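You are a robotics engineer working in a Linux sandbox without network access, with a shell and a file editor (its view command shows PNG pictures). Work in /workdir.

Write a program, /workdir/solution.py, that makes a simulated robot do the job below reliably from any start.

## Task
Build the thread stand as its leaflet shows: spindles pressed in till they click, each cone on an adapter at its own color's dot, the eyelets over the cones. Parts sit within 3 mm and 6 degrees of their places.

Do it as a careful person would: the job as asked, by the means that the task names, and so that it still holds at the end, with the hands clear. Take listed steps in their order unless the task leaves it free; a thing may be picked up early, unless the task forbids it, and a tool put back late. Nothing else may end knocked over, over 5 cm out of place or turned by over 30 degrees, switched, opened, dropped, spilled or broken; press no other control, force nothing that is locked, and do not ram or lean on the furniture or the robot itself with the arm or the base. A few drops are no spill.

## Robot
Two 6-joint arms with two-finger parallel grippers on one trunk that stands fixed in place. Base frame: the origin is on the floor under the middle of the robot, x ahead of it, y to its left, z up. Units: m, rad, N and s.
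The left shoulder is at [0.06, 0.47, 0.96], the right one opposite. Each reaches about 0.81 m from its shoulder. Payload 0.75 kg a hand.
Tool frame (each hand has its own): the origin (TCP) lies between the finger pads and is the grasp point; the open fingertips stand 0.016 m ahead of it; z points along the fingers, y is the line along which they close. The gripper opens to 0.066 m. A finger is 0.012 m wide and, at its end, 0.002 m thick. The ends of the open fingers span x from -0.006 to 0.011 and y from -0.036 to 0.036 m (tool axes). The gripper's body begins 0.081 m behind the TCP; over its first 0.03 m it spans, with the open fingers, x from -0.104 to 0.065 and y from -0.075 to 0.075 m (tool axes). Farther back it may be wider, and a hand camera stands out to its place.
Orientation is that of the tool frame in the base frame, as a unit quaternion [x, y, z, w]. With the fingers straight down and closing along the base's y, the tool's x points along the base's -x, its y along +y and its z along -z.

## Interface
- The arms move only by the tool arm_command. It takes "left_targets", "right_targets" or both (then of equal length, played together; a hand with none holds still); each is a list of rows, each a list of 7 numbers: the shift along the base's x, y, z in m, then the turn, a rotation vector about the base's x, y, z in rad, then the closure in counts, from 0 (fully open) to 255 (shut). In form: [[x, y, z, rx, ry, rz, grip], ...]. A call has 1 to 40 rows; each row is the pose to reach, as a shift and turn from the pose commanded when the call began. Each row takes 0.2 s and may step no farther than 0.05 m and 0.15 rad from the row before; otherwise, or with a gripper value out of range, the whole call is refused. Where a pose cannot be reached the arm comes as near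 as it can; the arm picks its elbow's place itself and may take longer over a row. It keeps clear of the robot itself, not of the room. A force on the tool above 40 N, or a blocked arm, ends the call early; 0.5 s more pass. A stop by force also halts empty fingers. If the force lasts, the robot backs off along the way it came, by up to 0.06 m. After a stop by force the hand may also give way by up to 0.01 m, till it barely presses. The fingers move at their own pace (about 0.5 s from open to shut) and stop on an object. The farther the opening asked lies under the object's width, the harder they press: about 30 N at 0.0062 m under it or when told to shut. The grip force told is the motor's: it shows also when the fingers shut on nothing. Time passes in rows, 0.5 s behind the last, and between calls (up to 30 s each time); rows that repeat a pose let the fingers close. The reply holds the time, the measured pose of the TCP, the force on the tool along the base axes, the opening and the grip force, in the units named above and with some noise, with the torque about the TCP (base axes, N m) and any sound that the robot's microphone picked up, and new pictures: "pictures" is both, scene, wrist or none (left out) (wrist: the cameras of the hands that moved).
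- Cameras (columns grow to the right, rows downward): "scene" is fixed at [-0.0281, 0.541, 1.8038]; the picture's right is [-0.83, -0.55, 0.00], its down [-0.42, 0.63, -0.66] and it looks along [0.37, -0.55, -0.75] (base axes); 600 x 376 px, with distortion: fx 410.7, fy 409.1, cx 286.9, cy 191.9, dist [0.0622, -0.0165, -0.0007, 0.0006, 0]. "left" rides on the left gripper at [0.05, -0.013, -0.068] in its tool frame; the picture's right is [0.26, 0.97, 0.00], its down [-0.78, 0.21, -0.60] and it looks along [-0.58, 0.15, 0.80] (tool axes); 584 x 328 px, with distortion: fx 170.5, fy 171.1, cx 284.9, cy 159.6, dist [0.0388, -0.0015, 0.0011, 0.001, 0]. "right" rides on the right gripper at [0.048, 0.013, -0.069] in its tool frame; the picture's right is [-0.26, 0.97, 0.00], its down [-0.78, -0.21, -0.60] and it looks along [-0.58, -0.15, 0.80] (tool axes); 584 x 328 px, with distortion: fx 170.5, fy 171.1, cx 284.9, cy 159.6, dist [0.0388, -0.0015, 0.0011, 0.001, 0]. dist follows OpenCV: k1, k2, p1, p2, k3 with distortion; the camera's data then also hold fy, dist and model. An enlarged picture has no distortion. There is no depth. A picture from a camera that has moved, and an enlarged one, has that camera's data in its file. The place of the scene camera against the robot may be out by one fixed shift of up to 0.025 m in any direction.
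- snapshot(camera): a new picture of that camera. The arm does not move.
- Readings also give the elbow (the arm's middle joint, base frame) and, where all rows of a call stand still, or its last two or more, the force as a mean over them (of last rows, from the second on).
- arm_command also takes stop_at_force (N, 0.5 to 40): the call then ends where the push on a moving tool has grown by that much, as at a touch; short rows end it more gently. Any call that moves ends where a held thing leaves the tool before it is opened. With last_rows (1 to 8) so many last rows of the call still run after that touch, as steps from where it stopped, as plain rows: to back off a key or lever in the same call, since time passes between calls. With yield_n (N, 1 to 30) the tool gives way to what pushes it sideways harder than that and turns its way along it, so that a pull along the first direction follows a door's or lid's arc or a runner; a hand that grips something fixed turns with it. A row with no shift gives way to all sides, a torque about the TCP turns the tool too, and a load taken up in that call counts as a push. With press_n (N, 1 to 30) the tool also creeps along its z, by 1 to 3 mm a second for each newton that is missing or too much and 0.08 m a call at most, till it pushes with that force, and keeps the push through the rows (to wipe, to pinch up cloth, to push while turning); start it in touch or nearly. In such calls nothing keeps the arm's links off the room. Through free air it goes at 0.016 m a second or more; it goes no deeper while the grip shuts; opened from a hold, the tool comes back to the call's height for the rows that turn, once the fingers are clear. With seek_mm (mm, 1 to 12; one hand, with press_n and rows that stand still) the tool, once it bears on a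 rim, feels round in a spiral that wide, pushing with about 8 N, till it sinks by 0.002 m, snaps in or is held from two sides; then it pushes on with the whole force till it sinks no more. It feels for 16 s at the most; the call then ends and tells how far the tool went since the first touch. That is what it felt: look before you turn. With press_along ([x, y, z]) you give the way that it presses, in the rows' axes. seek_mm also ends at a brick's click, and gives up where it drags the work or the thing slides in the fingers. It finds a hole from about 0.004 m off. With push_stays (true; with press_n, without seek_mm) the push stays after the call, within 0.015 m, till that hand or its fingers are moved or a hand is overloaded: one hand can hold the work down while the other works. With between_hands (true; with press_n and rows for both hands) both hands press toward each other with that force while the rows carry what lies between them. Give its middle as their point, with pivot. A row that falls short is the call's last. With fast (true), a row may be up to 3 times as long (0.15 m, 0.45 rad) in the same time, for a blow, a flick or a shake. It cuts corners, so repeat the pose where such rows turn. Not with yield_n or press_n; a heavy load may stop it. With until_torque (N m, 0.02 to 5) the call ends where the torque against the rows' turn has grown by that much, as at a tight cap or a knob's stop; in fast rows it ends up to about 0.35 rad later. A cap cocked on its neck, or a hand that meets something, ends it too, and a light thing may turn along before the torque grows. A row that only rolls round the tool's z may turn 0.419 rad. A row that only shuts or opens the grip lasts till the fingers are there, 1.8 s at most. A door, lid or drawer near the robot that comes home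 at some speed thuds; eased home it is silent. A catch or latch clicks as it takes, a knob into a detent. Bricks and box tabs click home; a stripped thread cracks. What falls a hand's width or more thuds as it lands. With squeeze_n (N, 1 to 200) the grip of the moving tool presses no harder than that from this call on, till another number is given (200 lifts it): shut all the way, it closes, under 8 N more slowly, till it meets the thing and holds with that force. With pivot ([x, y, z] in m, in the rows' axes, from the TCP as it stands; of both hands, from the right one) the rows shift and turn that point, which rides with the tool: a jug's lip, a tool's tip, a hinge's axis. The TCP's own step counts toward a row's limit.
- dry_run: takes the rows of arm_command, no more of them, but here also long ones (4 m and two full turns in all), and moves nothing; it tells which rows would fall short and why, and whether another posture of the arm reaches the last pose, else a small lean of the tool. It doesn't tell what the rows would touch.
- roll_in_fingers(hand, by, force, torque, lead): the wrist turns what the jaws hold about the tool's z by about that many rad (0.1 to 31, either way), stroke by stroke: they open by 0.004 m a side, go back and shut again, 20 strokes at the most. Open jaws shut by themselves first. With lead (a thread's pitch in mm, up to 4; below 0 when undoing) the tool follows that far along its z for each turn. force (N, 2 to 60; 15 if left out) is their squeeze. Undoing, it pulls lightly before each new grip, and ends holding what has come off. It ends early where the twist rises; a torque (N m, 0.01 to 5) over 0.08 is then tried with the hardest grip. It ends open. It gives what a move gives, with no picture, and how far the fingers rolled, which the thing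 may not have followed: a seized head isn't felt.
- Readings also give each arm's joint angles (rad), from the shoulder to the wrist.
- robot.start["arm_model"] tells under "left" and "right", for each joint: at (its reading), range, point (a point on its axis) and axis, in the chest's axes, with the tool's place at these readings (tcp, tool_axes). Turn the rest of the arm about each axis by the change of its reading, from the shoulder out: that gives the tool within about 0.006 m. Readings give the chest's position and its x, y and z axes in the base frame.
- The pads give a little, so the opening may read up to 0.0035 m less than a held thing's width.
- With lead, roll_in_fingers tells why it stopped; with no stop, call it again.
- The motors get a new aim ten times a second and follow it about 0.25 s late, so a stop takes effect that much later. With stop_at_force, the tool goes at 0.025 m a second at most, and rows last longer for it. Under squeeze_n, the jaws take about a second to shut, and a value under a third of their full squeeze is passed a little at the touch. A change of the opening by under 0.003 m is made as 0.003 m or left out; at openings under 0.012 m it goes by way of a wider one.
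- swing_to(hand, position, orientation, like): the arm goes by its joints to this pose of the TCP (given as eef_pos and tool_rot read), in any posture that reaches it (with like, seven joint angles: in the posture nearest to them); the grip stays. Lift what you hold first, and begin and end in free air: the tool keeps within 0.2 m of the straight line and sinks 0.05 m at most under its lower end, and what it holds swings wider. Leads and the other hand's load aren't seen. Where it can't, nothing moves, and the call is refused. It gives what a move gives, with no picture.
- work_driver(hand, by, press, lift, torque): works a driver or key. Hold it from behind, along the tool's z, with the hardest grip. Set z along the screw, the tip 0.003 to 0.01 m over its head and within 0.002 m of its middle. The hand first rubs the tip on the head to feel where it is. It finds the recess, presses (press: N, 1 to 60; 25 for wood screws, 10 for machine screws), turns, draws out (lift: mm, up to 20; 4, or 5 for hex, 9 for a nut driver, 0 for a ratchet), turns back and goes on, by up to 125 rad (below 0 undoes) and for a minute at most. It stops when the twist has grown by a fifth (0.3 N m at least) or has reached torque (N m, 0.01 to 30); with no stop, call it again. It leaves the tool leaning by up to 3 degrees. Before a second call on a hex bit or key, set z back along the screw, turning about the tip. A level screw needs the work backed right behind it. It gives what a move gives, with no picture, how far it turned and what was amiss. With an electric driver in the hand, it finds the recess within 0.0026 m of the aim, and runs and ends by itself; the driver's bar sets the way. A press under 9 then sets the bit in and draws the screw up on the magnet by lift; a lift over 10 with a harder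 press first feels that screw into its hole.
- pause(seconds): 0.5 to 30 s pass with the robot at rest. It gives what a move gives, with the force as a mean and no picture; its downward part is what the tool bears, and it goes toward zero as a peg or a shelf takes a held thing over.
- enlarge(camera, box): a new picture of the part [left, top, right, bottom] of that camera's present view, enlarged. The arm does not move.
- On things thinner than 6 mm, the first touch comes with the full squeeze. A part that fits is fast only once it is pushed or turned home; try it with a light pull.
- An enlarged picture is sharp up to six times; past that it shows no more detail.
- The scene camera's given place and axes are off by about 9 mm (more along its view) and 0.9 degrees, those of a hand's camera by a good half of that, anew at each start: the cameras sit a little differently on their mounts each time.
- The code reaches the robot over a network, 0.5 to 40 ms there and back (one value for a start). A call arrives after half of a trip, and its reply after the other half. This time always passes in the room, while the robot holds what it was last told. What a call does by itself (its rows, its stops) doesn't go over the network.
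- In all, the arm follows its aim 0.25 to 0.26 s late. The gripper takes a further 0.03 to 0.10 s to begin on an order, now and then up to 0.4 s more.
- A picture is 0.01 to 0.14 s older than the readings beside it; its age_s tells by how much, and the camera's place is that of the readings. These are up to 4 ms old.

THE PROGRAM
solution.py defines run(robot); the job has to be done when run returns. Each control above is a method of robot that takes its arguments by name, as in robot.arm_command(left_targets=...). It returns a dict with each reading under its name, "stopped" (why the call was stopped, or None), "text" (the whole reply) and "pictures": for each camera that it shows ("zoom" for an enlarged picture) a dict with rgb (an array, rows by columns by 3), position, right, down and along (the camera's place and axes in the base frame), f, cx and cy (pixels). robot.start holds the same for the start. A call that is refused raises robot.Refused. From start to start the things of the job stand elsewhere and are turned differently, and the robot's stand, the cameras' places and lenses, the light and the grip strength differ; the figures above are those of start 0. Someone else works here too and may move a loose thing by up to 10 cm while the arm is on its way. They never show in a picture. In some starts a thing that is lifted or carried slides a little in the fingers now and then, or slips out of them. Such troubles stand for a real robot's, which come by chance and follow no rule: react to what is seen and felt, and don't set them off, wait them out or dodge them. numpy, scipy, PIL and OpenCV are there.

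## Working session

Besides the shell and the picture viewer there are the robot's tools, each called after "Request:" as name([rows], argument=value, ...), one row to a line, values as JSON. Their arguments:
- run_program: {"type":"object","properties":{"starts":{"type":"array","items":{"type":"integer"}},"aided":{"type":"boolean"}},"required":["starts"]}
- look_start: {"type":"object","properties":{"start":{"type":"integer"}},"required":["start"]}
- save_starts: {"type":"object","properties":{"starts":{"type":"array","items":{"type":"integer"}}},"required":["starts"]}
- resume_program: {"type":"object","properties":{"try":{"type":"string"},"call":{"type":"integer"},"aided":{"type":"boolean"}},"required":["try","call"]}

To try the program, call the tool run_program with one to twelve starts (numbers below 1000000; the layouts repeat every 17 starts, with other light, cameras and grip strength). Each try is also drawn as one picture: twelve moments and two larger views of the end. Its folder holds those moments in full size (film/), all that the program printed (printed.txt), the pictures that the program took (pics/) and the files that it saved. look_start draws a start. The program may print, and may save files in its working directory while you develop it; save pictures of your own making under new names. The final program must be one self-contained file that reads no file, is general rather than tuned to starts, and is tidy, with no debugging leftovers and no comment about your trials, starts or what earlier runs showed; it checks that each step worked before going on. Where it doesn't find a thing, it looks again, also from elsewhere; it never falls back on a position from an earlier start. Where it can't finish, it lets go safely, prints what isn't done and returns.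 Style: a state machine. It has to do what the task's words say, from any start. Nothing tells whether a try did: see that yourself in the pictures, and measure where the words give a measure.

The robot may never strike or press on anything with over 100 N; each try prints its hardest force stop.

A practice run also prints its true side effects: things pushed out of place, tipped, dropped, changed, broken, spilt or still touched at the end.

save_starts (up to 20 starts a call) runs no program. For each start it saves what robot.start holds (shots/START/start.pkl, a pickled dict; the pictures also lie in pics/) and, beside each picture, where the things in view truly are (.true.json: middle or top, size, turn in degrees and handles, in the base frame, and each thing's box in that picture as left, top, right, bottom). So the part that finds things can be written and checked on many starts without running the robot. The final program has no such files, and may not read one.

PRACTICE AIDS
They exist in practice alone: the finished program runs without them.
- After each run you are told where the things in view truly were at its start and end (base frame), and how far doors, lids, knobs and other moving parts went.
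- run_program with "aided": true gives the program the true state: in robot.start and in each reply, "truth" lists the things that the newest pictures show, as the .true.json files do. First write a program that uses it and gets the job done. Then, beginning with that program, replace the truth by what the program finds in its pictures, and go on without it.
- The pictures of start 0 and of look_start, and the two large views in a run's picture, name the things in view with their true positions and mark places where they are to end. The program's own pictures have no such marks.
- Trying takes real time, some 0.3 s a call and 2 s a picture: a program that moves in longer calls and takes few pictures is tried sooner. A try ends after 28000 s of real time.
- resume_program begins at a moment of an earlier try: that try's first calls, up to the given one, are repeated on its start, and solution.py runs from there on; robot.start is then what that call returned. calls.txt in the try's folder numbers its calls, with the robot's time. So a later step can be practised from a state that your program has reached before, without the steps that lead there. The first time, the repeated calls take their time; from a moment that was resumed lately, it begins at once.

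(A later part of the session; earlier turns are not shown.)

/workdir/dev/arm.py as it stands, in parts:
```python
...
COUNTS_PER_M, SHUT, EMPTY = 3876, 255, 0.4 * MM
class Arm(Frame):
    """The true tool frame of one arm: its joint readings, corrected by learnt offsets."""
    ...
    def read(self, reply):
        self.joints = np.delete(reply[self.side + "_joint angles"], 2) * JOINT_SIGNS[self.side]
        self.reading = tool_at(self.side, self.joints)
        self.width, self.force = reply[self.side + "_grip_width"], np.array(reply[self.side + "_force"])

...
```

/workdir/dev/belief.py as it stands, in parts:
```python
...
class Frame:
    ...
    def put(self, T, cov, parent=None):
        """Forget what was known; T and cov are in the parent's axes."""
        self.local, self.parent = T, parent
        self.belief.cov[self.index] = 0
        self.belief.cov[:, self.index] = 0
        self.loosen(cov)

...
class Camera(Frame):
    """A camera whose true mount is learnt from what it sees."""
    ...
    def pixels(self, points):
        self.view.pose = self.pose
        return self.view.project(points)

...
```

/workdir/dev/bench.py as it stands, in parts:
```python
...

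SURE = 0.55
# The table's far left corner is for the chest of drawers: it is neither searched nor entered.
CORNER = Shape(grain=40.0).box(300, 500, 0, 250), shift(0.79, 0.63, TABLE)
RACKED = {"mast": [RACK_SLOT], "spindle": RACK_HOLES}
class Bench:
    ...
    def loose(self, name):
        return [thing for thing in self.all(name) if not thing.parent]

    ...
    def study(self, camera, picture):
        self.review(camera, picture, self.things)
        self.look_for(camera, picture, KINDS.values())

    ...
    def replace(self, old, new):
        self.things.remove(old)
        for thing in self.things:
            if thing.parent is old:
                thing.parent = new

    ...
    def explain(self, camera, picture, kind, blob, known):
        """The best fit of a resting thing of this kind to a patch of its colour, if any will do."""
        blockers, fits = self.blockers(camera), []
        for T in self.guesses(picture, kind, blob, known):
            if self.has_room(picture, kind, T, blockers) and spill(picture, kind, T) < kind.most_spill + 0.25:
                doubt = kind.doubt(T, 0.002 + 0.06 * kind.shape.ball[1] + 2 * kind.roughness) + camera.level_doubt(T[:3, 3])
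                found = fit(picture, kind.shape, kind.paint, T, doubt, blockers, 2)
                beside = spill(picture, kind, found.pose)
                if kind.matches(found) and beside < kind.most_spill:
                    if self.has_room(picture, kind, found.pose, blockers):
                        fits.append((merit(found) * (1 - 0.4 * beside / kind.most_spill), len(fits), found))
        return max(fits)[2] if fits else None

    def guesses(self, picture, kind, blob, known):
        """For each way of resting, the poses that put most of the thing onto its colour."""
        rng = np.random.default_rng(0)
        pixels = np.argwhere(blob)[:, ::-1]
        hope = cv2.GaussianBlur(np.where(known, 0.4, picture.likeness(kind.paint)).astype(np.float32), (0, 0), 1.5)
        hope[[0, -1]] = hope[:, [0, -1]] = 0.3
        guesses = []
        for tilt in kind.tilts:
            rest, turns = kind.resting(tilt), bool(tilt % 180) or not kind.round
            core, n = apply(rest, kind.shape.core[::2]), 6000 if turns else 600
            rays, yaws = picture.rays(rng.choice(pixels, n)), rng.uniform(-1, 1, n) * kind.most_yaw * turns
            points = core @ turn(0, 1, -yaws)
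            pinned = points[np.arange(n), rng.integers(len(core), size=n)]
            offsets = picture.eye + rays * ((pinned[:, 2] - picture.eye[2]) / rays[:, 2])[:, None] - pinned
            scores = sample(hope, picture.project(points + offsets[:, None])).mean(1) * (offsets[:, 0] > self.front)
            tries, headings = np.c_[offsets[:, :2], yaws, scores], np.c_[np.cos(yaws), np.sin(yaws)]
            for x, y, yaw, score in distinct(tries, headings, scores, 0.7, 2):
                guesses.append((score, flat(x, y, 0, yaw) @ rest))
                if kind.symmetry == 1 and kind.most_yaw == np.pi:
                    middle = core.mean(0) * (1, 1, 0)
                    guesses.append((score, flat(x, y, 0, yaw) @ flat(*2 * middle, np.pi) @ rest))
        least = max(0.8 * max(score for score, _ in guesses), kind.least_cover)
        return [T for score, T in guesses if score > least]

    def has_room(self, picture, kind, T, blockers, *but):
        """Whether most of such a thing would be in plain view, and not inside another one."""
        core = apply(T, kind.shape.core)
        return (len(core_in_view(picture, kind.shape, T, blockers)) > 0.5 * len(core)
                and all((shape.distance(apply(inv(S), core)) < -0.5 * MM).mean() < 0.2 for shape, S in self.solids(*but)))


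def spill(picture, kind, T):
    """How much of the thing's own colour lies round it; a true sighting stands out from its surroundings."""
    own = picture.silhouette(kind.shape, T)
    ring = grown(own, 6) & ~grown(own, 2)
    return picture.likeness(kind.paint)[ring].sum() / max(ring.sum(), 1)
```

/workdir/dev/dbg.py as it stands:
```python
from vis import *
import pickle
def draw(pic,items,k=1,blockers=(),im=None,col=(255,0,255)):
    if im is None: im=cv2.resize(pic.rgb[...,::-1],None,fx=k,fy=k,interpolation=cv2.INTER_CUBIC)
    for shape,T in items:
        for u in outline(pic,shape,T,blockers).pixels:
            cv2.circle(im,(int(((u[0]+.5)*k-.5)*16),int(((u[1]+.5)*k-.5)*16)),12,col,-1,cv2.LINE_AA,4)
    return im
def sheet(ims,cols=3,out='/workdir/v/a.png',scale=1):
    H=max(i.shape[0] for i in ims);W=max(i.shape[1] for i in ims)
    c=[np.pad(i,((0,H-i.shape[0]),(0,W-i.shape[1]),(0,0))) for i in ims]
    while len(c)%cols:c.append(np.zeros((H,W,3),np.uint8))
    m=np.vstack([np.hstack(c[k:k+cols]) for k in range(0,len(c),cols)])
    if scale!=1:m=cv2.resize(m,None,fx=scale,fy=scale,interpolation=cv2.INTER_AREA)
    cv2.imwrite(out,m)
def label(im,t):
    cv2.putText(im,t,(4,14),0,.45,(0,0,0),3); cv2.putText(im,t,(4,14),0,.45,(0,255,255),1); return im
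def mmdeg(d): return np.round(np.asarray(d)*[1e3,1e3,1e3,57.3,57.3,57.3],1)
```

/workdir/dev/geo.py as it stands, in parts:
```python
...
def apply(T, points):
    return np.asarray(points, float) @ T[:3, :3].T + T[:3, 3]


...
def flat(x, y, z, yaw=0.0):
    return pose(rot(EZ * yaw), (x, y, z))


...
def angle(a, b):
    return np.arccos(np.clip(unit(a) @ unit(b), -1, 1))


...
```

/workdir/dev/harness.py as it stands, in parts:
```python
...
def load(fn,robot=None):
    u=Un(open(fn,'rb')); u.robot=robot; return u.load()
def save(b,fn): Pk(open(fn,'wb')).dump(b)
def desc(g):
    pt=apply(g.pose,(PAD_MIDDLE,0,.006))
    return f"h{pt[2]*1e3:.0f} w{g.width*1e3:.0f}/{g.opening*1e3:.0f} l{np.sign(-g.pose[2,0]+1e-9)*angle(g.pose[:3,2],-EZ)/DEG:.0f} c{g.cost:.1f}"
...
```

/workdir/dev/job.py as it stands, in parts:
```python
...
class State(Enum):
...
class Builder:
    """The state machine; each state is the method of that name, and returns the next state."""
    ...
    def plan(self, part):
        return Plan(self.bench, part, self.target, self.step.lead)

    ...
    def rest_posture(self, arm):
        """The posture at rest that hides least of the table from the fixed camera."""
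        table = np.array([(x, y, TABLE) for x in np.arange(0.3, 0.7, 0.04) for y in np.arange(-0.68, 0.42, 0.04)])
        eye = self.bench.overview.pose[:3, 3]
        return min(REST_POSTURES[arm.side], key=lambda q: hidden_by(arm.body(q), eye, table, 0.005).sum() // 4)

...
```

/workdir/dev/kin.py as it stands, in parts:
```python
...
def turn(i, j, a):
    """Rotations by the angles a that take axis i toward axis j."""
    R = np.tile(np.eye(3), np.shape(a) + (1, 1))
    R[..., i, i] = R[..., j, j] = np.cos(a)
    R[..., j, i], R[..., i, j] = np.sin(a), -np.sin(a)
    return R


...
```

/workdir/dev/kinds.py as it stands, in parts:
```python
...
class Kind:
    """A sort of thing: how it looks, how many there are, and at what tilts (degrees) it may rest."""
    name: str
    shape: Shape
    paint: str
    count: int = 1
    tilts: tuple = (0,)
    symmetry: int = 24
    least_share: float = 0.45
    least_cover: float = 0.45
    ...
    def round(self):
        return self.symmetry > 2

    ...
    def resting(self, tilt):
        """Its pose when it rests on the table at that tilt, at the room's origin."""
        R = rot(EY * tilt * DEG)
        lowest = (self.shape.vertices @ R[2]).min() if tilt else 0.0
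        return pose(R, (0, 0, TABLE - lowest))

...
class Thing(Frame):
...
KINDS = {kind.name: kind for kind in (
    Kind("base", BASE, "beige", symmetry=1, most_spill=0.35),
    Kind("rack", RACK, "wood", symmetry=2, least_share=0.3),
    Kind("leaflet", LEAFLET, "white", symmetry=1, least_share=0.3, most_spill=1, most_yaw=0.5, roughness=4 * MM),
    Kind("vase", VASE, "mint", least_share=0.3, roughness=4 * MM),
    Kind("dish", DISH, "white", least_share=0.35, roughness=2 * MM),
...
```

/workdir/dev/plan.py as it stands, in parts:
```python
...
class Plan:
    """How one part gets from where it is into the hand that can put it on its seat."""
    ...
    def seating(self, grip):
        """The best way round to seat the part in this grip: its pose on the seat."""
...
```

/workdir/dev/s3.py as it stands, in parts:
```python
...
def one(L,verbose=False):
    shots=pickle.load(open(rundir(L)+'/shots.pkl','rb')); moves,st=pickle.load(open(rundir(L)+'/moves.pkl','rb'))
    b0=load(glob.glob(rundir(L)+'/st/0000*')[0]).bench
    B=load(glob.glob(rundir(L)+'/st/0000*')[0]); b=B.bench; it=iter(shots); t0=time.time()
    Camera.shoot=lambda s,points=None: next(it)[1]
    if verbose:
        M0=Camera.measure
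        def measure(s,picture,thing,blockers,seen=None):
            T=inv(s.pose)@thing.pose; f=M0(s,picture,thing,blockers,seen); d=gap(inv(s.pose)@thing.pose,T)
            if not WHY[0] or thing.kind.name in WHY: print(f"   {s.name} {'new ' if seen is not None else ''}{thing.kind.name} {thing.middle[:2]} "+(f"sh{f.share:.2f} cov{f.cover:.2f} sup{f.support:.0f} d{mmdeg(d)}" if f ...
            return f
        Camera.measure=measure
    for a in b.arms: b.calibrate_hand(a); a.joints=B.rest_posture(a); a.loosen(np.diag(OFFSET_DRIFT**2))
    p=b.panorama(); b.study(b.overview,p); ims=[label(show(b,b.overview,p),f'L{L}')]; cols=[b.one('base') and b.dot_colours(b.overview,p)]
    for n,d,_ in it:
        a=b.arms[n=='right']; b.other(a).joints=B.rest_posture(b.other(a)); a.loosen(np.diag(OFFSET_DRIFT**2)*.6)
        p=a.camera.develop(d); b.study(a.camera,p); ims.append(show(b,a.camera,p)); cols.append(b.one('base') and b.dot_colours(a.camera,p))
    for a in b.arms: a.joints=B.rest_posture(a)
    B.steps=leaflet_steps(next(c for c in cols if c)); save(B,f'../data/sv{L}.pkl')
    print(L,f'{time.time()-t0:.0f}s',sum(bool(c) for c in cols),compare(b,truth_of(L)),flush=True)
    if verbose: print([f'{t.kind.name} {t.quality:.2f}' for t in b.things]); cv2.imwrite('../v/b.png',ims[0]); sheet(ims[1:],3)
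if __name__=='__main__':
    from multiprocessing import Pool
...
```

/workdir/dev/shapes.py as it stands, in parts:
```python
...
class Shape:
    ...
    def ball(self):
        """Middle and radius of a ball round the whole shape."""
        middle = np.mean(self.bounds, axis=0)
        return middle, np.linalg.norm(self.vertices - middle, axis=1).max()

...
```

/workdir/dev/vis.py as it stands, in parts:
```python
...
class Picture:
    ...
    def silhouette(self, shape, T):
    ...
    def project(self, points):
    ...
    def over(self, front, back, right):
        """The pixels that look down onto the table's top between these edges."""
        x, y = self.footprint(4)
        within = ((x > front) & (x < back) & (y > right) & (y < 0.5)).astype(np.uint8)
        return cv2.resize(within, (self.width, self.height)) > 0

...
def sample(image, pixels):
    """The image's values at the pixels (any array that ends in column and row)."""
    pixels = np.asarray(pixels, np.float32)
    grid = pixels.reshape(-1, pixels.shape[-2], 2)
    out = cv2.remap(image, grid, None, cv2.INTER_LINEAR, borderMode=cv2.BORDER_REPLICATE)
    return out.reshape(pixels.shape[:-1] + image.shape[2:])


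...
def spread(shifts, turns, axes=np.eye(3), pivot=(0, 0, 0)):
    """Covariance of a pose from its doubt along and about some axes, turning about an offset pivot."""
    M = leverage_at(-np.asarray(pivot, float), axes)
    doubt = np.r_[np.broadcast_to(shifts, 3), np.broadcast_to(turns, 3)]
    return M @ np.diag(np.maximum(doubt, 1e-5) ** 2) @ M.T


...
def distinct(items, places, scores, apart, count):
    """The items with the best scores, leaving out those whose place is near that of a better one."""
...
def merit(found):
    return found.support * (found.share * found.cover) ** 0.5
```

```bash
cd /workdir/dev; WHY=leaflet python s3.py 3 2>&1 | tail -30; cp ../v/b.png ../v/b3.png; WHY=spindle python s3.py 12 2>&1 | tail -60
```

```text
scene leaflet blob 59122 [601.14 413.73] guesses 2
   [ 773.33 -165.64] yaw 27 room True spill 0.76 -> [ 755.44 -240.88] yaw 20 tilt 0 sh 0.17 cov 0.90 sup 31 spill 0.70
   [943.45   4.44] yaw -26 room True spill 0.90 -> [883.76  28.24] yaw -11 tilt 0 sh 0.12 cov 0.87 sup 22 spill 0.84
3 20s 2 off [-2. -6.] worst 7 red cone MISS leaflet[0.69, -0.157]
['base 0.84', 'rack 0.85', 'vase 0.47', 'dish 0.82', 'red cone 0.66', 'yellow cone 0.65', 'green cone 0.67', 'blue cone 0.71', 'spool 0.60', 'bar 0.68', 'mast 0.61', 'spindle 0.82', 'spindle 0.87', 'spindle 0.88', 'spindle 0.87', 'adapter 0.74', 'adapter 0.80', 'adapter 0.61', 'adapter 0.78', 'thimble 0.28']
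   [ 430.2  -330.42] yaw -111 room True spill 0.15 -> [ 428.13 -329.6 ] yaw -112 tilt 115 sh 0.26 cov 0.75 sup 22 spill 0.16
   [ 434.45 -332.07] yaw 107 room True spill 0.02 -> [ 427.34 -334.34] yaw 111 tilt 116 sh 0.47 cov 0.69 sup 33 spill 0.03
   scene new spindle [ 0.44 -0.35] sh0.46 cov0.68 sup33 d[ 0.2  0.6 -2.  -0.6  0.8  0.5]
scene spindle blob 338 [462.57 431.89] guesses 12
   [673.5  -61.98] yaw -27 room True spill 0.46 -> [675.83 -62.41] yaw -26 tilt 100 sh 0.20 cov 0.90 sup 19 spill 0.47
   [676.21 -13.13] yaw 14 room True spill 0.41 -> [669.68 -21.54] yaw 20 tilt 104 sh 0.25 cov 0.67 sup 26 spill 0.42
   [621.83 -17.89] yaw -131 room True spill 0.06 -> [625.25 -19.9 ] yaw -131 tilt 68 sh 0.28 cov 0.51 sup 28 spill 0.06
   [626.14 -30.27] yaw 124 room True spill 0.00 -> [622.03 -30.89] yaw 121 tilt 68 sh 0.16 cov 0.63 sup 14 spill 0.00
   [617.68 -30.77] yaw 62 room True spill 0.23 -> [613.32 -29.65] yaw 60 tilt 38 sh 0.22 cov 0.52 sup 22 spill 0.20
   [618.6  -21.31] yaw -64 room True spill 0.21 -> [619.37 -24.54] yaw -66 tilt 38 sh 0.17 cov 0.54 sup 18 spill 0.22
   [624.22 -27.29] yaw 125 room True spill 0.00 -> [621.9  -14.43] yaw 128 tilt 57 sh 0.26 cov 0.51 sup 23 spill 0.00
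   [616.55 -25.41] yaw 59 room True spill 0.22 -> [614.17 -29.99] yaw 59 tilt 53 sh 0.18 cov 0.54 sup 18 spill 0.21
   [673.99 -11.07] yaw -174 room True spill 0.41 -> [678.04 -18.35] yaw 180 tilt 87 sh 0.21 cov 0.87 sup 21 spill 0.44
   [614.08 -21.28] yaw 29 room True spill 0.17 -> [617.87 -13.83] yaw 27 tilt 82 sh 0.21 cov 0.48 sup 22 spill 0.24
   [663.37  -1.23] yaw 43 room True spill 0.42 -> [663.38  -5.12] yaw 43 tilt 121 sh 0.22 cov 0.90 sup 22 spill 0.47
   [662.62 -56.06] yaw -31 room True spill 0.38 -> [667.43 -64.86] yaw -38 tilt 114 sh 0.28 cov 0.90 sup 27 spill 0.43
   left spindle [0.46 0.07] FAILED
   left spindle [0.49 0.28] sh0.69 cov0.88 sup72 d[-1.5 -1.2  2.7 -0.2 -0.9 -0.6]
   left spindle [0.51 0.15] FAILED
   left spindle [0.4  0.25] FAILED
   left spindle [0.47 0.07] sh0.75 cov0.97 sup45 d[12.2 15.3 15.2 -2.1  2.   0.2]
   left spindle [0.5  0.27] sh0.85 cov0.92 sup89 d[-0.3  5.4  4.2 -0.5 -1.6  1.4]
   left spindle [0.51 0.15] sh0.79 cov0.96 sup59 d[ 0.4 -0.2 -0.2  0.2  0.   0. ]
   left spindle [0.41 0.24] FAILED
   left spindle [0.47 0.07] sh0.75 cov0.97 sup45 d[12.2 15.3 15.2 -2.1  2.   0.2]
   left spindle [0.5  0.27] sh0.85 cov0.92 sup89 d[-0.3  5.4  4.2 -0.5 -1.6  1.4]
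   left spindle [0.51 0.15] sh0.79 cov0.96 sup59 d[ 0.4 -0.2 -0.2  0.2  0.   0. ]
   left spindle [0.41 0.24] FAILED
left spindle blob 9869 [354.38  49.72] guesses 12
   [379.8  278.14] yaw 54 room True spill 0.78 -> [375.57 270.01] yaw 50 tilt 106 sh 0.24 cov 0.98 sup 35 spill 0.82
   [425.4  223.44] yaw -29 room True spill 0.49 -> [428.88 222.65] yaw -38 tilt 103 sh 0.23 cov 0.73 sup 32 spill 0.39
   [380.03 279.44] yaw -123 room True spill 0.80 -> [376.41 283.32] yaw -121 tilt 72 sh 0.25 cov 0.96 sup 40 spill 0.85
   [419.99 224.96] yaw 152 room True spill 0.41 -> [420.21 228.14] yaw 134 tilt 68 sh 0.30 cov 0.77 sup 41 spill 0.25
   [378.91 252.6 ] yaw -112 room True spill 0.75 -> [372.92 265.64] yaw -102 tilt 30 sh 0.40 cov 0.99 sup 62 spill 0.83
   [379.39 213.24] yaw 161 room True spill 0.70 -> [372.8 216.9] yaw 161 tilt 38 sh 0.26 cov 0.96 sup 37 spill 0.77
   [378.61 252.06] yaw -123 room True spill 0.77 -> [372.97 249.93] yaw -125 tilt 58 sh 0.26 cov 0.97 sup 42 spill 0.83
   [417.65 223.91] yaw 153 room True spill 0.40 -> [431.11 219.79] yaw 155 tilt 39 sh 0.35 cov 0.80 sup 34 spill 0.19
   [379.46 270.11] yaw -124 room True spill 0.80 -> [377.54 263.43] yaw -101 tilt 89 sh 0.23 cov 0.93 sup 37 spill 0.81
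   [379.36 124.45] yaw -171 room True spill 0.60 -> [380.97 116.3 ] yaw -164 tilt 82 sh 0.27 cov 0.76 sup 42 spill 0.59
   [411.84 227.19] yaw -45 room True spill 0.50 -> [408.15 234.47] yaw -46 tilt 124 sh 0.21 cov 0.75 sup 32 spill 0.46
   [379.53 297.41] yaw 66 room True spill 0.75 -> [370.21 297.98] yaw 69 tilt 121 sh 0.23 cov 0.97 sup 30 spill 0.82
left spindle blob 1834 [249.87 132.03] guesses 12
   [426.33 224.75] yaw -2 room True spill 0.53 -> [424.58 221.86] yaw 7 tilt 93 sh 0.28 cov 0.89 sup 40 spill 0.53
   [421.1  225.69] yaw -46 room True spill 0.39 -> [422.84 220.29] yaw -60 tilt 101 sh 0.26 cov 0.69 sup 35 spill 0.29
   [422.67 224.28] yaw 170 room True spill 0.44 -> [431.65 221.56] yaw 170 tilt 56 sh 0.31 cov 0.65 sup 41 spill 0.32
   [422.14 229.26] yaw -148 room True spill 0.38 -> [426.88 229.52] yaw -151 tilt 69 sh 0.23 cov 0.81 sup 33 spill 0.34
   [425.99 218.05] yaw 143 room True spill 0.10 -> [423.11 219.73] yaw 145 tilt 29 sh 0.36 cov 0.89 sup 39 spill 0.10
   [421.25 224.21] yaw -73 room True spill 0.09 -> [419.46 227.02] yaw -80 tilt 27 sh 0.53 cov 0.87 sup 68 spill 0.00
   [421.96 224.09] yaw 180 room True spill 0.38 -> [427.44 220.45] yaw 166 tilt 38 sh 0.31 cov 0.75 sup 37 spill 0.14
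   [422.24 229.69] yaw -76 room True spill 0.20 -> [418.76 229.14] yaw -78 tilt 45 sh 0.49 cov 0.78 sup 65 spill 0.03
   [425.17 225.07] yaw -175 room True spill 0.48 -> [435.3  223.64] yaw -176 tilt 88 sh 0.31 cov 0.70 sup 42 spill 0.44
   [417.42 225.02] yaw 131 room True spill 0.39 -> [419.19 226.4 ] yaw 119 tilt 78 sh 0.51 cov 0.71 sup 70 spill 0.04
   [415.25 229.06] yaw -49 room True spill 0.42 -> [425.86 222.07] yaw -48 tilt 109 sh 0.26 cov 0.62 sup 35 spill 0.37
   [415.21 233.97] yaw 112 room True spill 0.03 -> [417.49 230.46] yaw 109 tilt 103 sh 0.90 cov 0.93 sup 111 spill 0.00
   left new spindle [0.43 0.21] sh0.90 cov0.93 sup111 d[-0.3 -0.   0.4 -0.1 -0.2 -0.1]
   left spindle [0.47 0.07] sh0.82 cov0.95 sup104 d[ 0.4 -0.1 -0.6  0.   0.  -0. ]
   left spindle [0.5  0.27] sh0.80 cov0.80 sup52 d[-0.1 -0.1  0.1  0.2  0.1  0. ]
   left spindle [0.51 0.15] sh0.84 cov0.95 sup106 d[-0.2 -0.   0.5  0.   0.  -0. ]
12 30s 2 off [ 0. -3.] worst 12 vase 
['base 0.86', 'rack 0.68', 'leaflet 0.58', 'vase 0.55', 'dish 0.81', 'red cone 0.68', 'yellow cone 0.67', 'green cone 0.77', 'blue cone 0.86', 'spool 0.61', 'bar 0.62', 'mast 0.89', 'spindle 0.83', 'spindle 0.80', 'spindle 0.80', 'adapter 0.78', 'adapter 0.75', 'adapter 0.73', 'adapter 0.80', 'thimble 0.28', 'spindle 0.84']
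```

View /workdir/v/a.png

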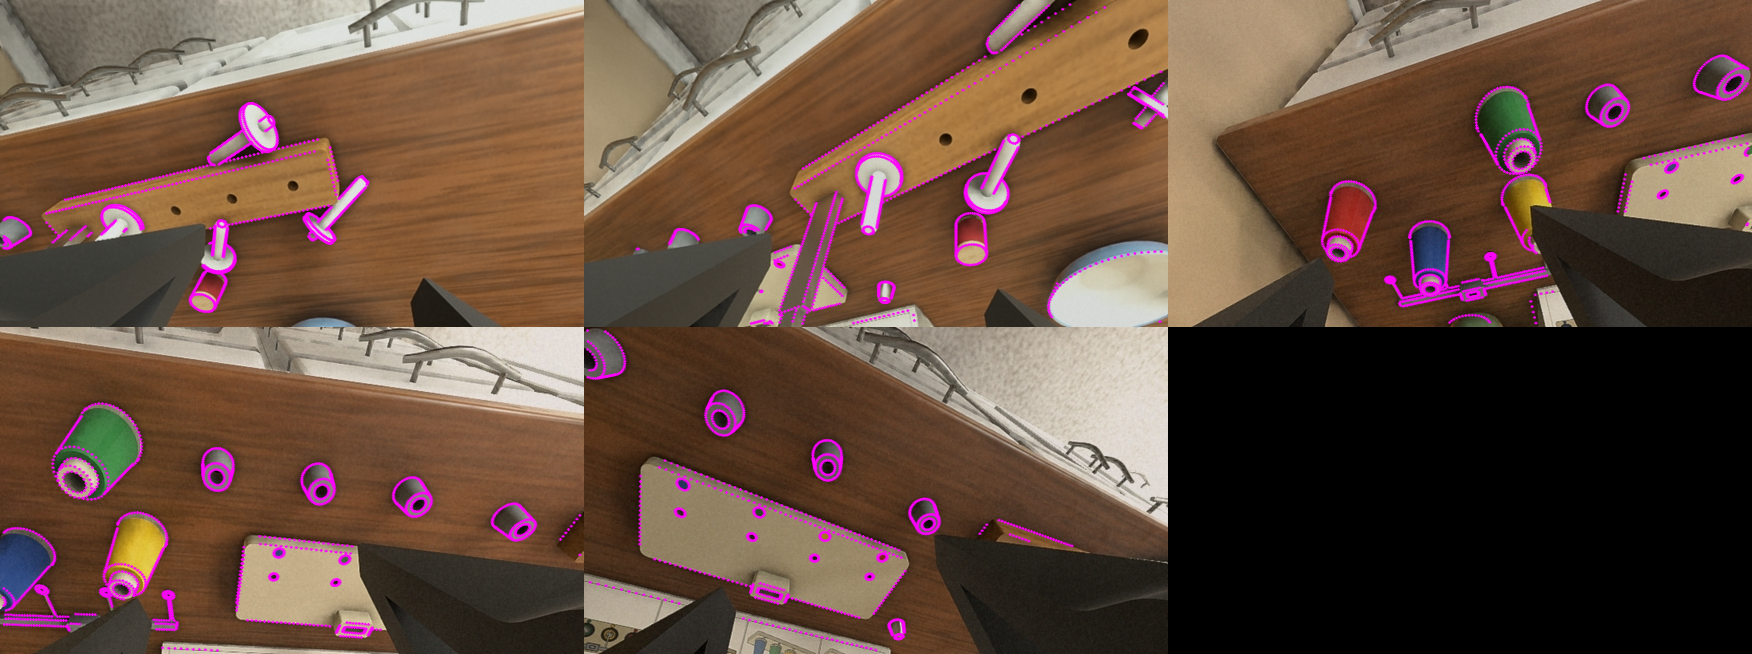

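```bash
cd /workdir/dev; cat c8.py; python c8.py white 3 9 4 0
```

```text
from s2 import *
ims=[]
for L in map(int,sys.argv[2:]):
    shots=pickle.load(open(rundir(L)+'/shots.pkl','rb')); B=load(glob.glob(rundir(L)+'/st/0000*')[0]); b=B.bench
    it=iter(shots[4:]); Camera.shoot=lambda s,points=None: next(it)[1]
    p=b.panorama(); print(p.cast,b.front,b.back,b.wall,p.rgb.shape)
    im=p.rgb[...,::-1].copy(); im[p.likeness(sys.argv[1])>.5]=(255,0,255); im[~p.over(b.front,b.back,b.wall)]//=2
    ims.append(cv2.resize(im,(800,600)))
sheet(ims,2)
[ 0.83 -0.05  4.01] 0.3054204378238045 0.8058608180631437 -0.6460340172894037 (1061, 1217, 3)
[ 0.84 -0.04  4.  ] 0.4029665030714376 0.9077137926805835 -0.6523035445166886 (1152, 1125, 3)
[0.81 0.02 3.94] 0.339339063504276 0.8402719437459909 -0.6537777368625121 (1024, 1049, 3)
[ 0.83 -0.03  4.14] 0.3631433640900599 0.8744178642528112 -0.6683380268784691 (897, 1264, 3)
```

View /workdir/v/a.png

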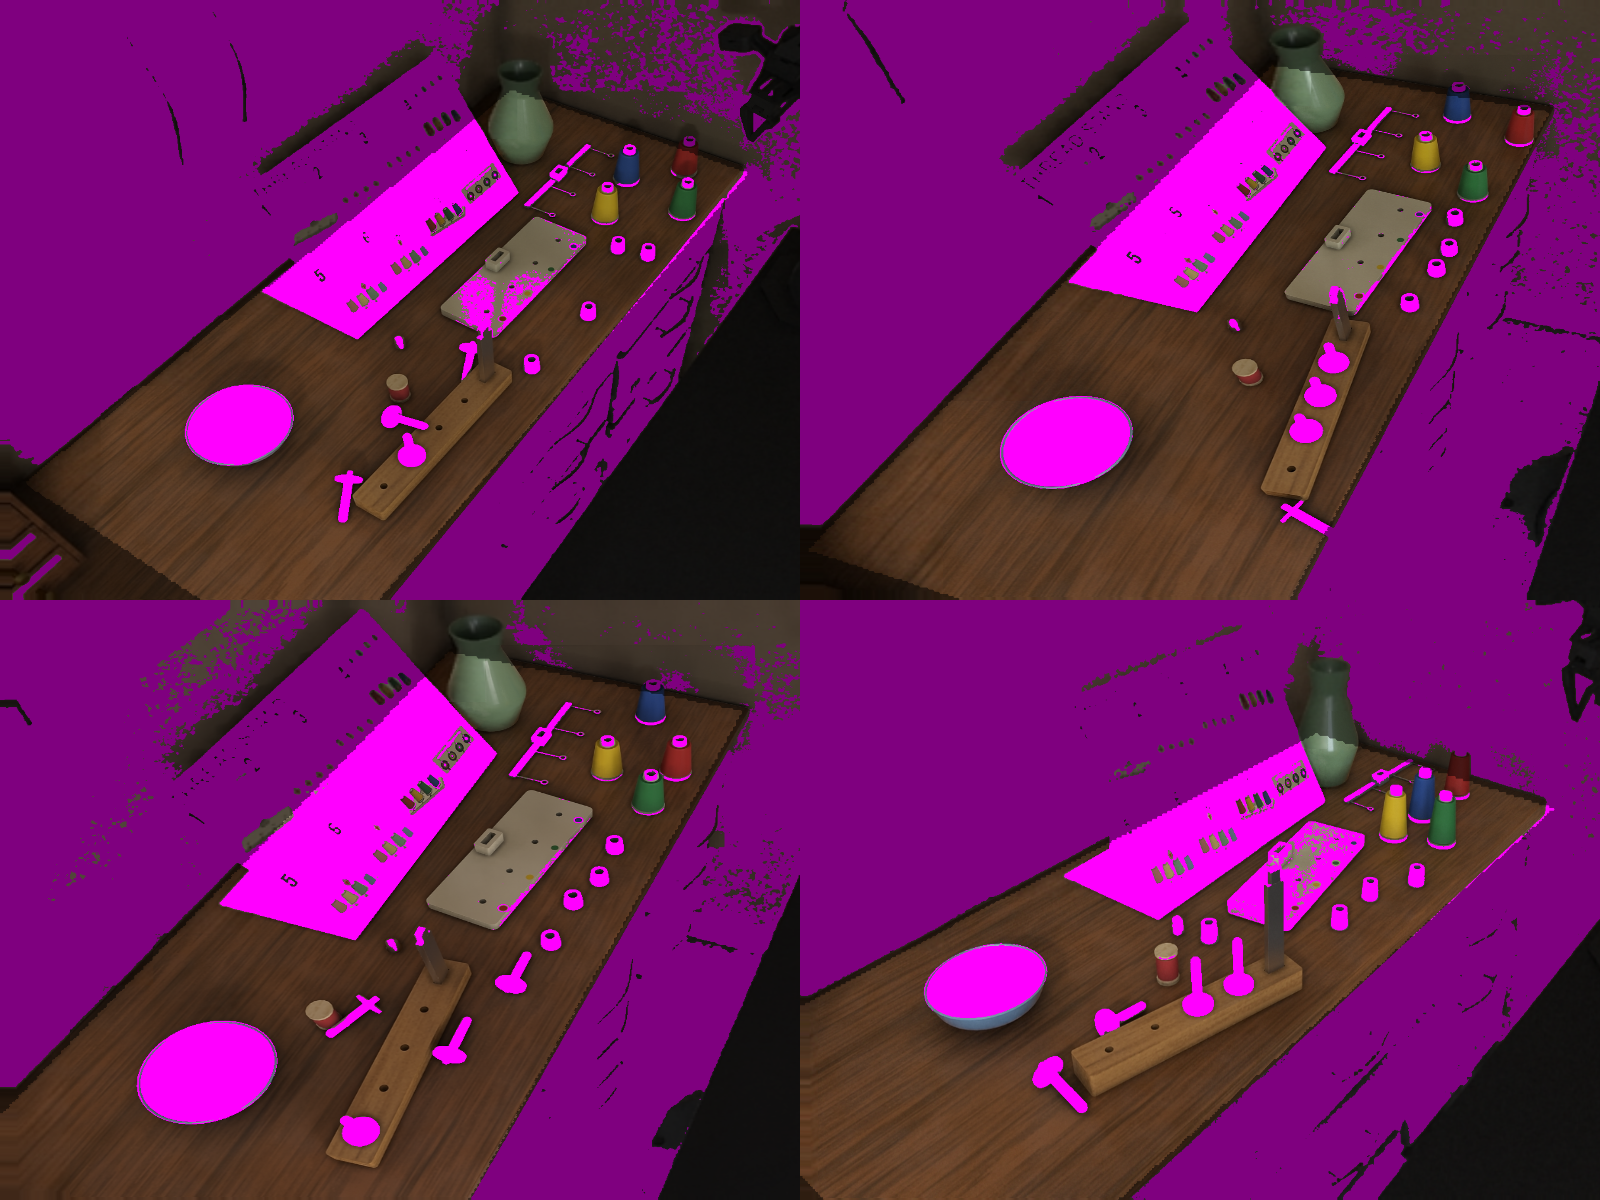

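```bash
cd /workdir/dev; cat > ed.py <<'E'
def sub(fn,a,b):
    s=open(fn).read(); assert s.count(a)==1,(fn,a[:60],s.count(a)); open(fn,'w').write(s.replace(a,b))
def between(fn,a,b,new):
    s=open(fn).read(); assert s.count(a)==1,(fn,a,s.count(a)); i=s.index(a); j=s.index(b,i+1) if b else len(s); open(fn,'w').write(s[:i]+new+s[j:])
E
python - <<'E'
from ed import *
between('bench.py','    def guesses(self','    def has_room','''    def guesses(self, picture, kind, blob, known):
        """The few resting poses in which the thing accounts for most of its colour."""
        likeness, beyond = picture.likeness(kind.paint), ~picture.over(self.front, self.back, self.wall)
        hope = likeness * np.where(beyond, 1 - 0.7 * likeness.mean(where=beyond) if beyond.any() else 1, 1)
        hope = cv2.GaussianBlur(np.where(known, 0.4, hope).astype(np.float32), (0, 0), 1.5)
        hope[[0, -1]] = hope[:, [0, -1]] = 0.3
        poses = np.array([T for tilt in kind.tilts for T in placings(picture, kind, tilt, blob, hope)])
        gains = np.array([(hope[picture.silhouette(kind.shape, T)] - 0.4).sum() for T in poses])
        gains *= poses[:, 0, 3] > self.front
        places = np.c_[poses[:, :2, 3] / kind.shape.ball[1], 2 * poses[:, :3, 2], poses[:, :2, 1] * (not kind.round)]
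        chosen = distinct(np.arange(len(poses)), places, gains, 0.5, min(3 * len(kind.tilts), 8))
        guesses = [poses[k] for k in chosen if gains[k] > max(0.6 * gains.max(), 0)]
        if kind.symmetry == 1 and kind.most_yaw == np.pi:
            middles = [apply(T, kind.shape.core.mean(0)) for T in guesses]
            guesses += [flat(2 * x, 2 * y, 0, np.pi) @ T for T, (x, y, _) in zip(guesses, middles)]
        return guesses

''')
sub('bench.py','def spill(picture','''def placings(picture, kind, tilt, blob, hope):
    """Poses at rest with that tilt which put the thing onto the blob, and as much of it as can be onto hopeful pixels."""
    rng, rest = np.random.default_rng(SEED), kind.resting(tilt)
    turns, radius = bool(tilt % 180) or not kind.round, kind.shape.ball[1]
    core, n = apply(rest, kind.shape.core[::2]), 4000 if turns else 400
    rays, yaws = picture.rays(rng.choice(np.argwhere(blob)[:, ::-1], n)), rng.uniform(-1, 1, n) * kind.most_yaw * turns
    pinned = np.einsum("nij,nj->ni", turn(0, 1, yaws), rng.choice(core, n))
    offsets = picture.eye + rays * ((pinned[:, 2] - picture.eye[2]) / rays[:, 2])[:, None] - pinned
    tries = np.c_[offsets[:, :2], yaws]
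    for stray in (0.12, 0.05, 0):
        points = core @ turn(0, 1, -tries[:, 2]) + tries[:, None] * (1, 1, 0)
        places = np.c_[tries[:, :2] / radius, np.cos(tries[:, 2]), np.sin(tries[:, 2])]
        best = distinct(tries, places, sample(hope, picture.project(points)).mean(1), 0.2, 16)
        jitter = rng.normal(size=(40, 1, 3)) * (radius, radius, turns) * stray
        tries = np.r_[best, (best + jitter).reshape(-1, 3)]
    return [flat(x, y, 0, yaw) @ rest for x, y, yaw in best]


def spill(picture''')
sub('bench.py','SURE = 0.55\n','SURE = 0.55\nSEED = int(__import__("os").environ.get("SEED", 0))\n')
E
time python s3.py; SEED=1 python s3.py
```

```text
0 16s 2 off [-4.  1.] worst 13 vase YAW mast -11/-14.0
1 19s 3 off [-5. -0.] worst 7 vase MISS thimble[0.59, 0.03]
2 16s 3 off [4. 0.] worst 6 dish 
3 17s 2 off [-2. -6.] worst 7 red cone 
4 17s 2 off [ 4. -4.] worst 4 blue cone 
5 18s 3 off [1. 1.] worst 4 thimble TILT bar 179/0
6 17s 3 off [1. 4.] worst 7 vase 
7 13s 3 off [ 3. -0.] worst 6 vase 
9 16s 3 off [-3. -2.] worst 4 vase 
8 18s 3 off [-2. -4.] worst 4 vase MISS thimble[0.54, -0.02]
10 15s 3 off [1. 4.] worst 6 vase 
11 18s 3 off [1. 3.] worst 5 vase 
12 16s 2 off [ 0. -3.] worst 11 vase 
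13 17s 3 off [-1.  0.] worst 3 dish 
14 19s 2 off [ 4. -6.] worst 10 vase 
15 19s 2 off [-1. -5.] worst 7 vase 
16 13s 3 off [-1. -3.] worst 5 red cone 
0 18s 2 off [-4.  1.] worst 13 vase YAW mast -11/-14.0
1 21s 3 off [-5. -0.] worst 7 vase MISS thimble[0.59, 0.03]
2 19s 3 off [4. 0.] worst 6 vase 
3 19s 2 off [ 2. -8.] worst 10 red cone 
4 19s 2 off [ 3. -4.] worst 3 rack 
5 20s 3 off [3. 1.] worst 5 thimble 
7 15s 3 off [ 3. -0.] worst 6 vase 
6 19s 3 off [1. 4.] worst 6 vase MISS thimble[0.54, -0.07]
8 18s 3 off [-2. -4.] worst 7 dish 
9 17s 3 off [-3. -2.] worst 4 vase 
10 17s 3 off [1. 4.] worst 6 vase 
11 20s 3 off [1. 3.] worst 5 vase 
12 17s 2 off [ 0. -3.] worst 11 vase 
13 18s 3 off [-0.  0.] worst 6 rack 
14 19s 2 off [ 4. -6.] worst 10 vase 
15 19s 2 off [-1. -5.] worst 7 vase 
16 14s 3 off [-1. -3.] worst 5 red cone 
real	2m26.184s
user	4m38.672s
sys	0m2.216s
```

```bash
cd /workdir/dev; python - <<'E'
from ed import *
sub('bench.py','''                        fits.append((merit(found) * (1 - 0.4 * beside / kind.most_spill), len(fits), found))''','''                        usual = abs(angle(T[:3, 2], EZ) - kind.tilts[0] * DEG) < DEG
                        fits.append((merit(found) * (1 - 0.4 * beside / kind.most_spill) * (4 + usual), len(fits), found))''')
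sub('bench.py','SEED = int(__import__("os").environ.get("SEED", 0))\n','')
sub('bench.py','default_rng(SEED)','default_rng(0)')
sub('kinds.py','at what tilts (degrees) it may rest."""','at what tilts (degrees) it may rest, the usual first."""')
E
python s3.py 5 5 | cut -c1-150
cat > paper.py <<'E'
"""dry run of the real state machine on recorded surveys with perfect moves and no pictures"""
from harness import *
import harness
OUT=[]
def follow(s,postures,free=True): s.joints=postures[-1]-s.offset; return True
def open_to(s,w):
    s.closure=SHUT if w==0 else 0; s.width=s.want if w==0 else w
def push(s,q,p,f): s.clicked=True; return True
Arm.follow=follow; Arm.open_to=open_to; Arm.push=push; Arm.relax=lambda s:True
Camera.take=lambda s,points=None:None
for n in ('review','track','measure','look_for','study','panorama'): setattr(Bench,n,lambda *a,**k:True)
Builder.sight=lambda s,c:True
H0=Builder.take_hold
def take_hold(s,arm,g):
    arm.want=g.width; OUT.append(f'{arm.side[0].upper()}:{desc(g)}'); return H0(s,arm,g)
Builder.take_hold=take_hold
def timed(cls,name,tag):
    f=getattr(cls,name)
    def g(*a,**k):
        t=time.process_time(); r=f(*a,**k); t=time.process_time()-t
        if tag=='route':
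            if r is None: OUT.append('ROUTE-FAIL')
            if t>2: OUT.append(f'route {t:.0f}s')
        elif tag!='pick' or t>2 or r is not a[1]: OUT.append(f'{tag} {r.cost:.1f}'+(f' {t:.0f}s' if t>2 else ''))
        return r
    setattr(cls,name,g)
timed(Plan,'picking','pick'); timed(Plan,'passing','pass'); timed(job,'route','route')
L0=Builder.line_up
def line_up(s):
    r=L0(s); a=s.holder; OUT.append(f'seat {s.plan(s.part).seating(a.grip).cost:.1f} q{np.round(a.posture,1)}'.replace('  ',' ')); return r
Builder.line_up=line_up
def paper(L,only=None):
    Plan.pass_costs.clear()
    B=load(f'../data/sv{L}.pkl'); B.state=State.NEXT_STEP; lines=[f'== L{L}']; t0=time.process_time()
    while B.state is not State.END:
        try: B.state=getattr(B,B.state.name.lower())()
        except Setback as e:
            OUT.append(f'!!! {B.state.name} {e}'); save(B,f'../data/fail{L}_{B.steps.index(B.step)}.pkl')
            part=B.part or next(iter(B.bench.loose(B.step.name)),None) or Thing(B.bench.belief,KINDS[B.step.name],np.eye(4),spread(0,0))
            for a in B.bench.arms: a.load=None; a.joints=B.rest_posture(a)-a.offset
            part.put(B.step.seat,spread(0,0),B.host); B.step.part=part; B.state=State.NEXT_STEP
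        if B.state is State.NEXT_STEP and OUT: lines.append(f'{B.step.name[:7]:7} '+' '.join(OUT)); OUT.clear()
    print('\n'.join(lines)+f'\ncpu {time.process_time()-t0:.0f}',flush=True)
if __name__=='__main__':
    from multiprocessing import Pool
    with Pool(2) as P: P.map(paper,[int(a) for a in sys.argv[1:]] or range(17),1)
E
time python paper.py 16 0
```

```text
5 21s 3 off [1. 1.] worst 4 thimble TILT bar 179/0
5 21s 3 off [1. 1.] worst 4 thimble TILT bar 179/0
== L16
spindle pick 2.7 R:h24 w11/25 l60 c0.9 seat 1.1 q[ 0.9 0.4 1.7 -1.4 0.7 1.8]
spindle pick 2.7 R:h24 w11/25 l60 c0.9 seat 1.1 q[ 0.9 0.5 1.6 -1.2 1.2 1.9]
spindle pick 6.3 4s L:h24 w11/25 l105 c0.9 pass 1.7 4s R:h50 w11/25 l0 c1.4 seat 0.0 q[ 0.5 0.5 1.1 -0.  1.5 -0.1]
spindle pick 6.5 L:h2 w4/18 l90 c2.6 pass 1.1 R:h31 w11/25 l-15 c0.6 seat 0.1 q[0.2 0.5 1.1 0.2 1.6 1. ]
adapter pick 1.7 R:h19 w22/36 l15 c1.2 seat 0.5 q[ 0.7 0.6 0.9 -0.1 1.4 0.4]
adapter pick 1.7 R:h19 w22/36 l15 c1.2 seat 0.5 q[ 0.6 0.4 1.2 -0.1 1.3 0.3]
adapter pick 1.5 pick 1.5 R:h19 w22/36 l0 c1.1 seat 0.4 q[ 0.5 0.5 1. -0.  1.6 -0.1]
adapter pick 1.5 R:h19 w22/36 l0 c1.1 seat 0.4 q[ 0.3 0.4 1.2 -0.  1.6 0.8]
red con pick 0.7 R:h55 w34/48 l30 c0.4 seat 0.2 q[ 0.7 0.4 1.2 -0.1 1.  0.1]
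yellow  pick 0.5 R:h55 w34/48 l15 c0.5 seat 0.1 q[ 0.6 0.4 1.1 0.  1.4 -0. ]
green c pick 0.5 R:h55 w34/48 l15 c0.5 seat 0.1 q[ 0.5 0.3 1.2 0.  1.3 -0.1]
blue co pick 0.5 R:h55 w34/48 l15 c0.5 seat 0.1 q[ 0.3 0.2 1.4 -0.  1.3 0. ]
mast    pick 2.2 R:h79 w24/38 l45 c1.6 seat 0.5 q[ 0.6 0.3 1.5 -0.6 0.7 0.9]
bar     pick 4.5 R:h19 w32/42 l30 c3.5 seat 0.2 q[ 0.6 0.4 1. -0.3 1.3 0.5]
cpu 28
== L0
spindle pick 2.4 R:h24 w11/25 l60 c0.9 seat 1.1 q[ 0.9 0.4 1.6 -1.3 0.8 1.8]
spindle pick 5.1 11s R:h44 w11/25 l-60 c1.9 seat 1.0 q[ 0.8 0.4 1.6 -1.2 1. -1.3]
spindle pick 6.5 3s L:h2 w4/18 l90 c2.6 pass 1.3 9s R:h31 w11/25 l15 c0.5 seat 0.1 q[ 0.4 0.4 1.3 0.  1.1 -0. ]
spindle pick 7.0 L:h24 w11/19 l105 c1.7 pass 1.8 4s R:h50 w11/25 l15 c1.4 seat 0.1 q[ 0.3 0.4 1.3 -0.  1.2 0.1]
adapter pick 2.4 pick 1.7 pick 1.7 R:h19 w22/36 l15 c1.2 seat 0.5 q[ 0.6 0.6 0.9 0.  1.4 -0.1]
adapter pick 2.4 pick 1.7 R:h19 w22/36 l15 c1.2 seat 0.5 q[ 0.5 0.5 1.1 0.1 1.3 -0.2]
adapter pick 2.4 pick 1.7 R:h19 w22/36 l15 c1.2 seat 0.5 q[ 0.4 0.4 1.2 -0.1 1.3 0.3]
adapter pick 2.3 R:h19 w22/36 l30 c1.3 seat 0.6 q[ 0.3 0.2 1.6 -0.1 0.8 0.2]
red con pick 1.4 R:h56 w34/48 l45 c0.5 seat 0.5 q[ 0.7 0.2 1.5 -0.3 0.7 0.4]
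yellow  pick 0.5 R:h55 w34/48 l15 c0.5 seat 0.1 q[ 0.5 0.5 1. -0.  1.4 0.1]
green c pick 0.5 R:h55 w34/48 l15 c0.5 seat 0.1 q[ 0.4 0.4 1.1 0.  1.4 -0. ]
blue co pick 0.5 R:h55 w34/48 l15 c0.5 seat 0.1 q[ 0.3 0.3 1.2 -0.  1.4 0.1]
mast    pick 2.1 R:h79 w24/38 l45 c1.5 seat 0.5 q[ 0.5 0.3 1.5 -0.4 0.6 0.6]
bar     pick 4.0 R:h19 w32/42 l30 c3.5 seat 0.3 q[ 0.5 0.4 0.9 -0.2 1.3 0.3]
cpu 43
real	0m43.241s
user	1m10.367s
sys	0m0.160s
```

```bash
cd /workdir/dev; time python paper.py 1 2 3 4 5 6 7 8 9 10 11 12 13 14 15 > ../v/paper.txt; grep -v "^\(yellow\|green\|blue\|adapter\|red\)[^!]*$" ../v/paper.txt | sed 's/ q\[.*//' | cut -c1-170; WHY=bar python s3.py 5
```

```text
Still running in the background as job /tmp/bash_jobs.1000/587c0ae18350 (pid 6342).
```

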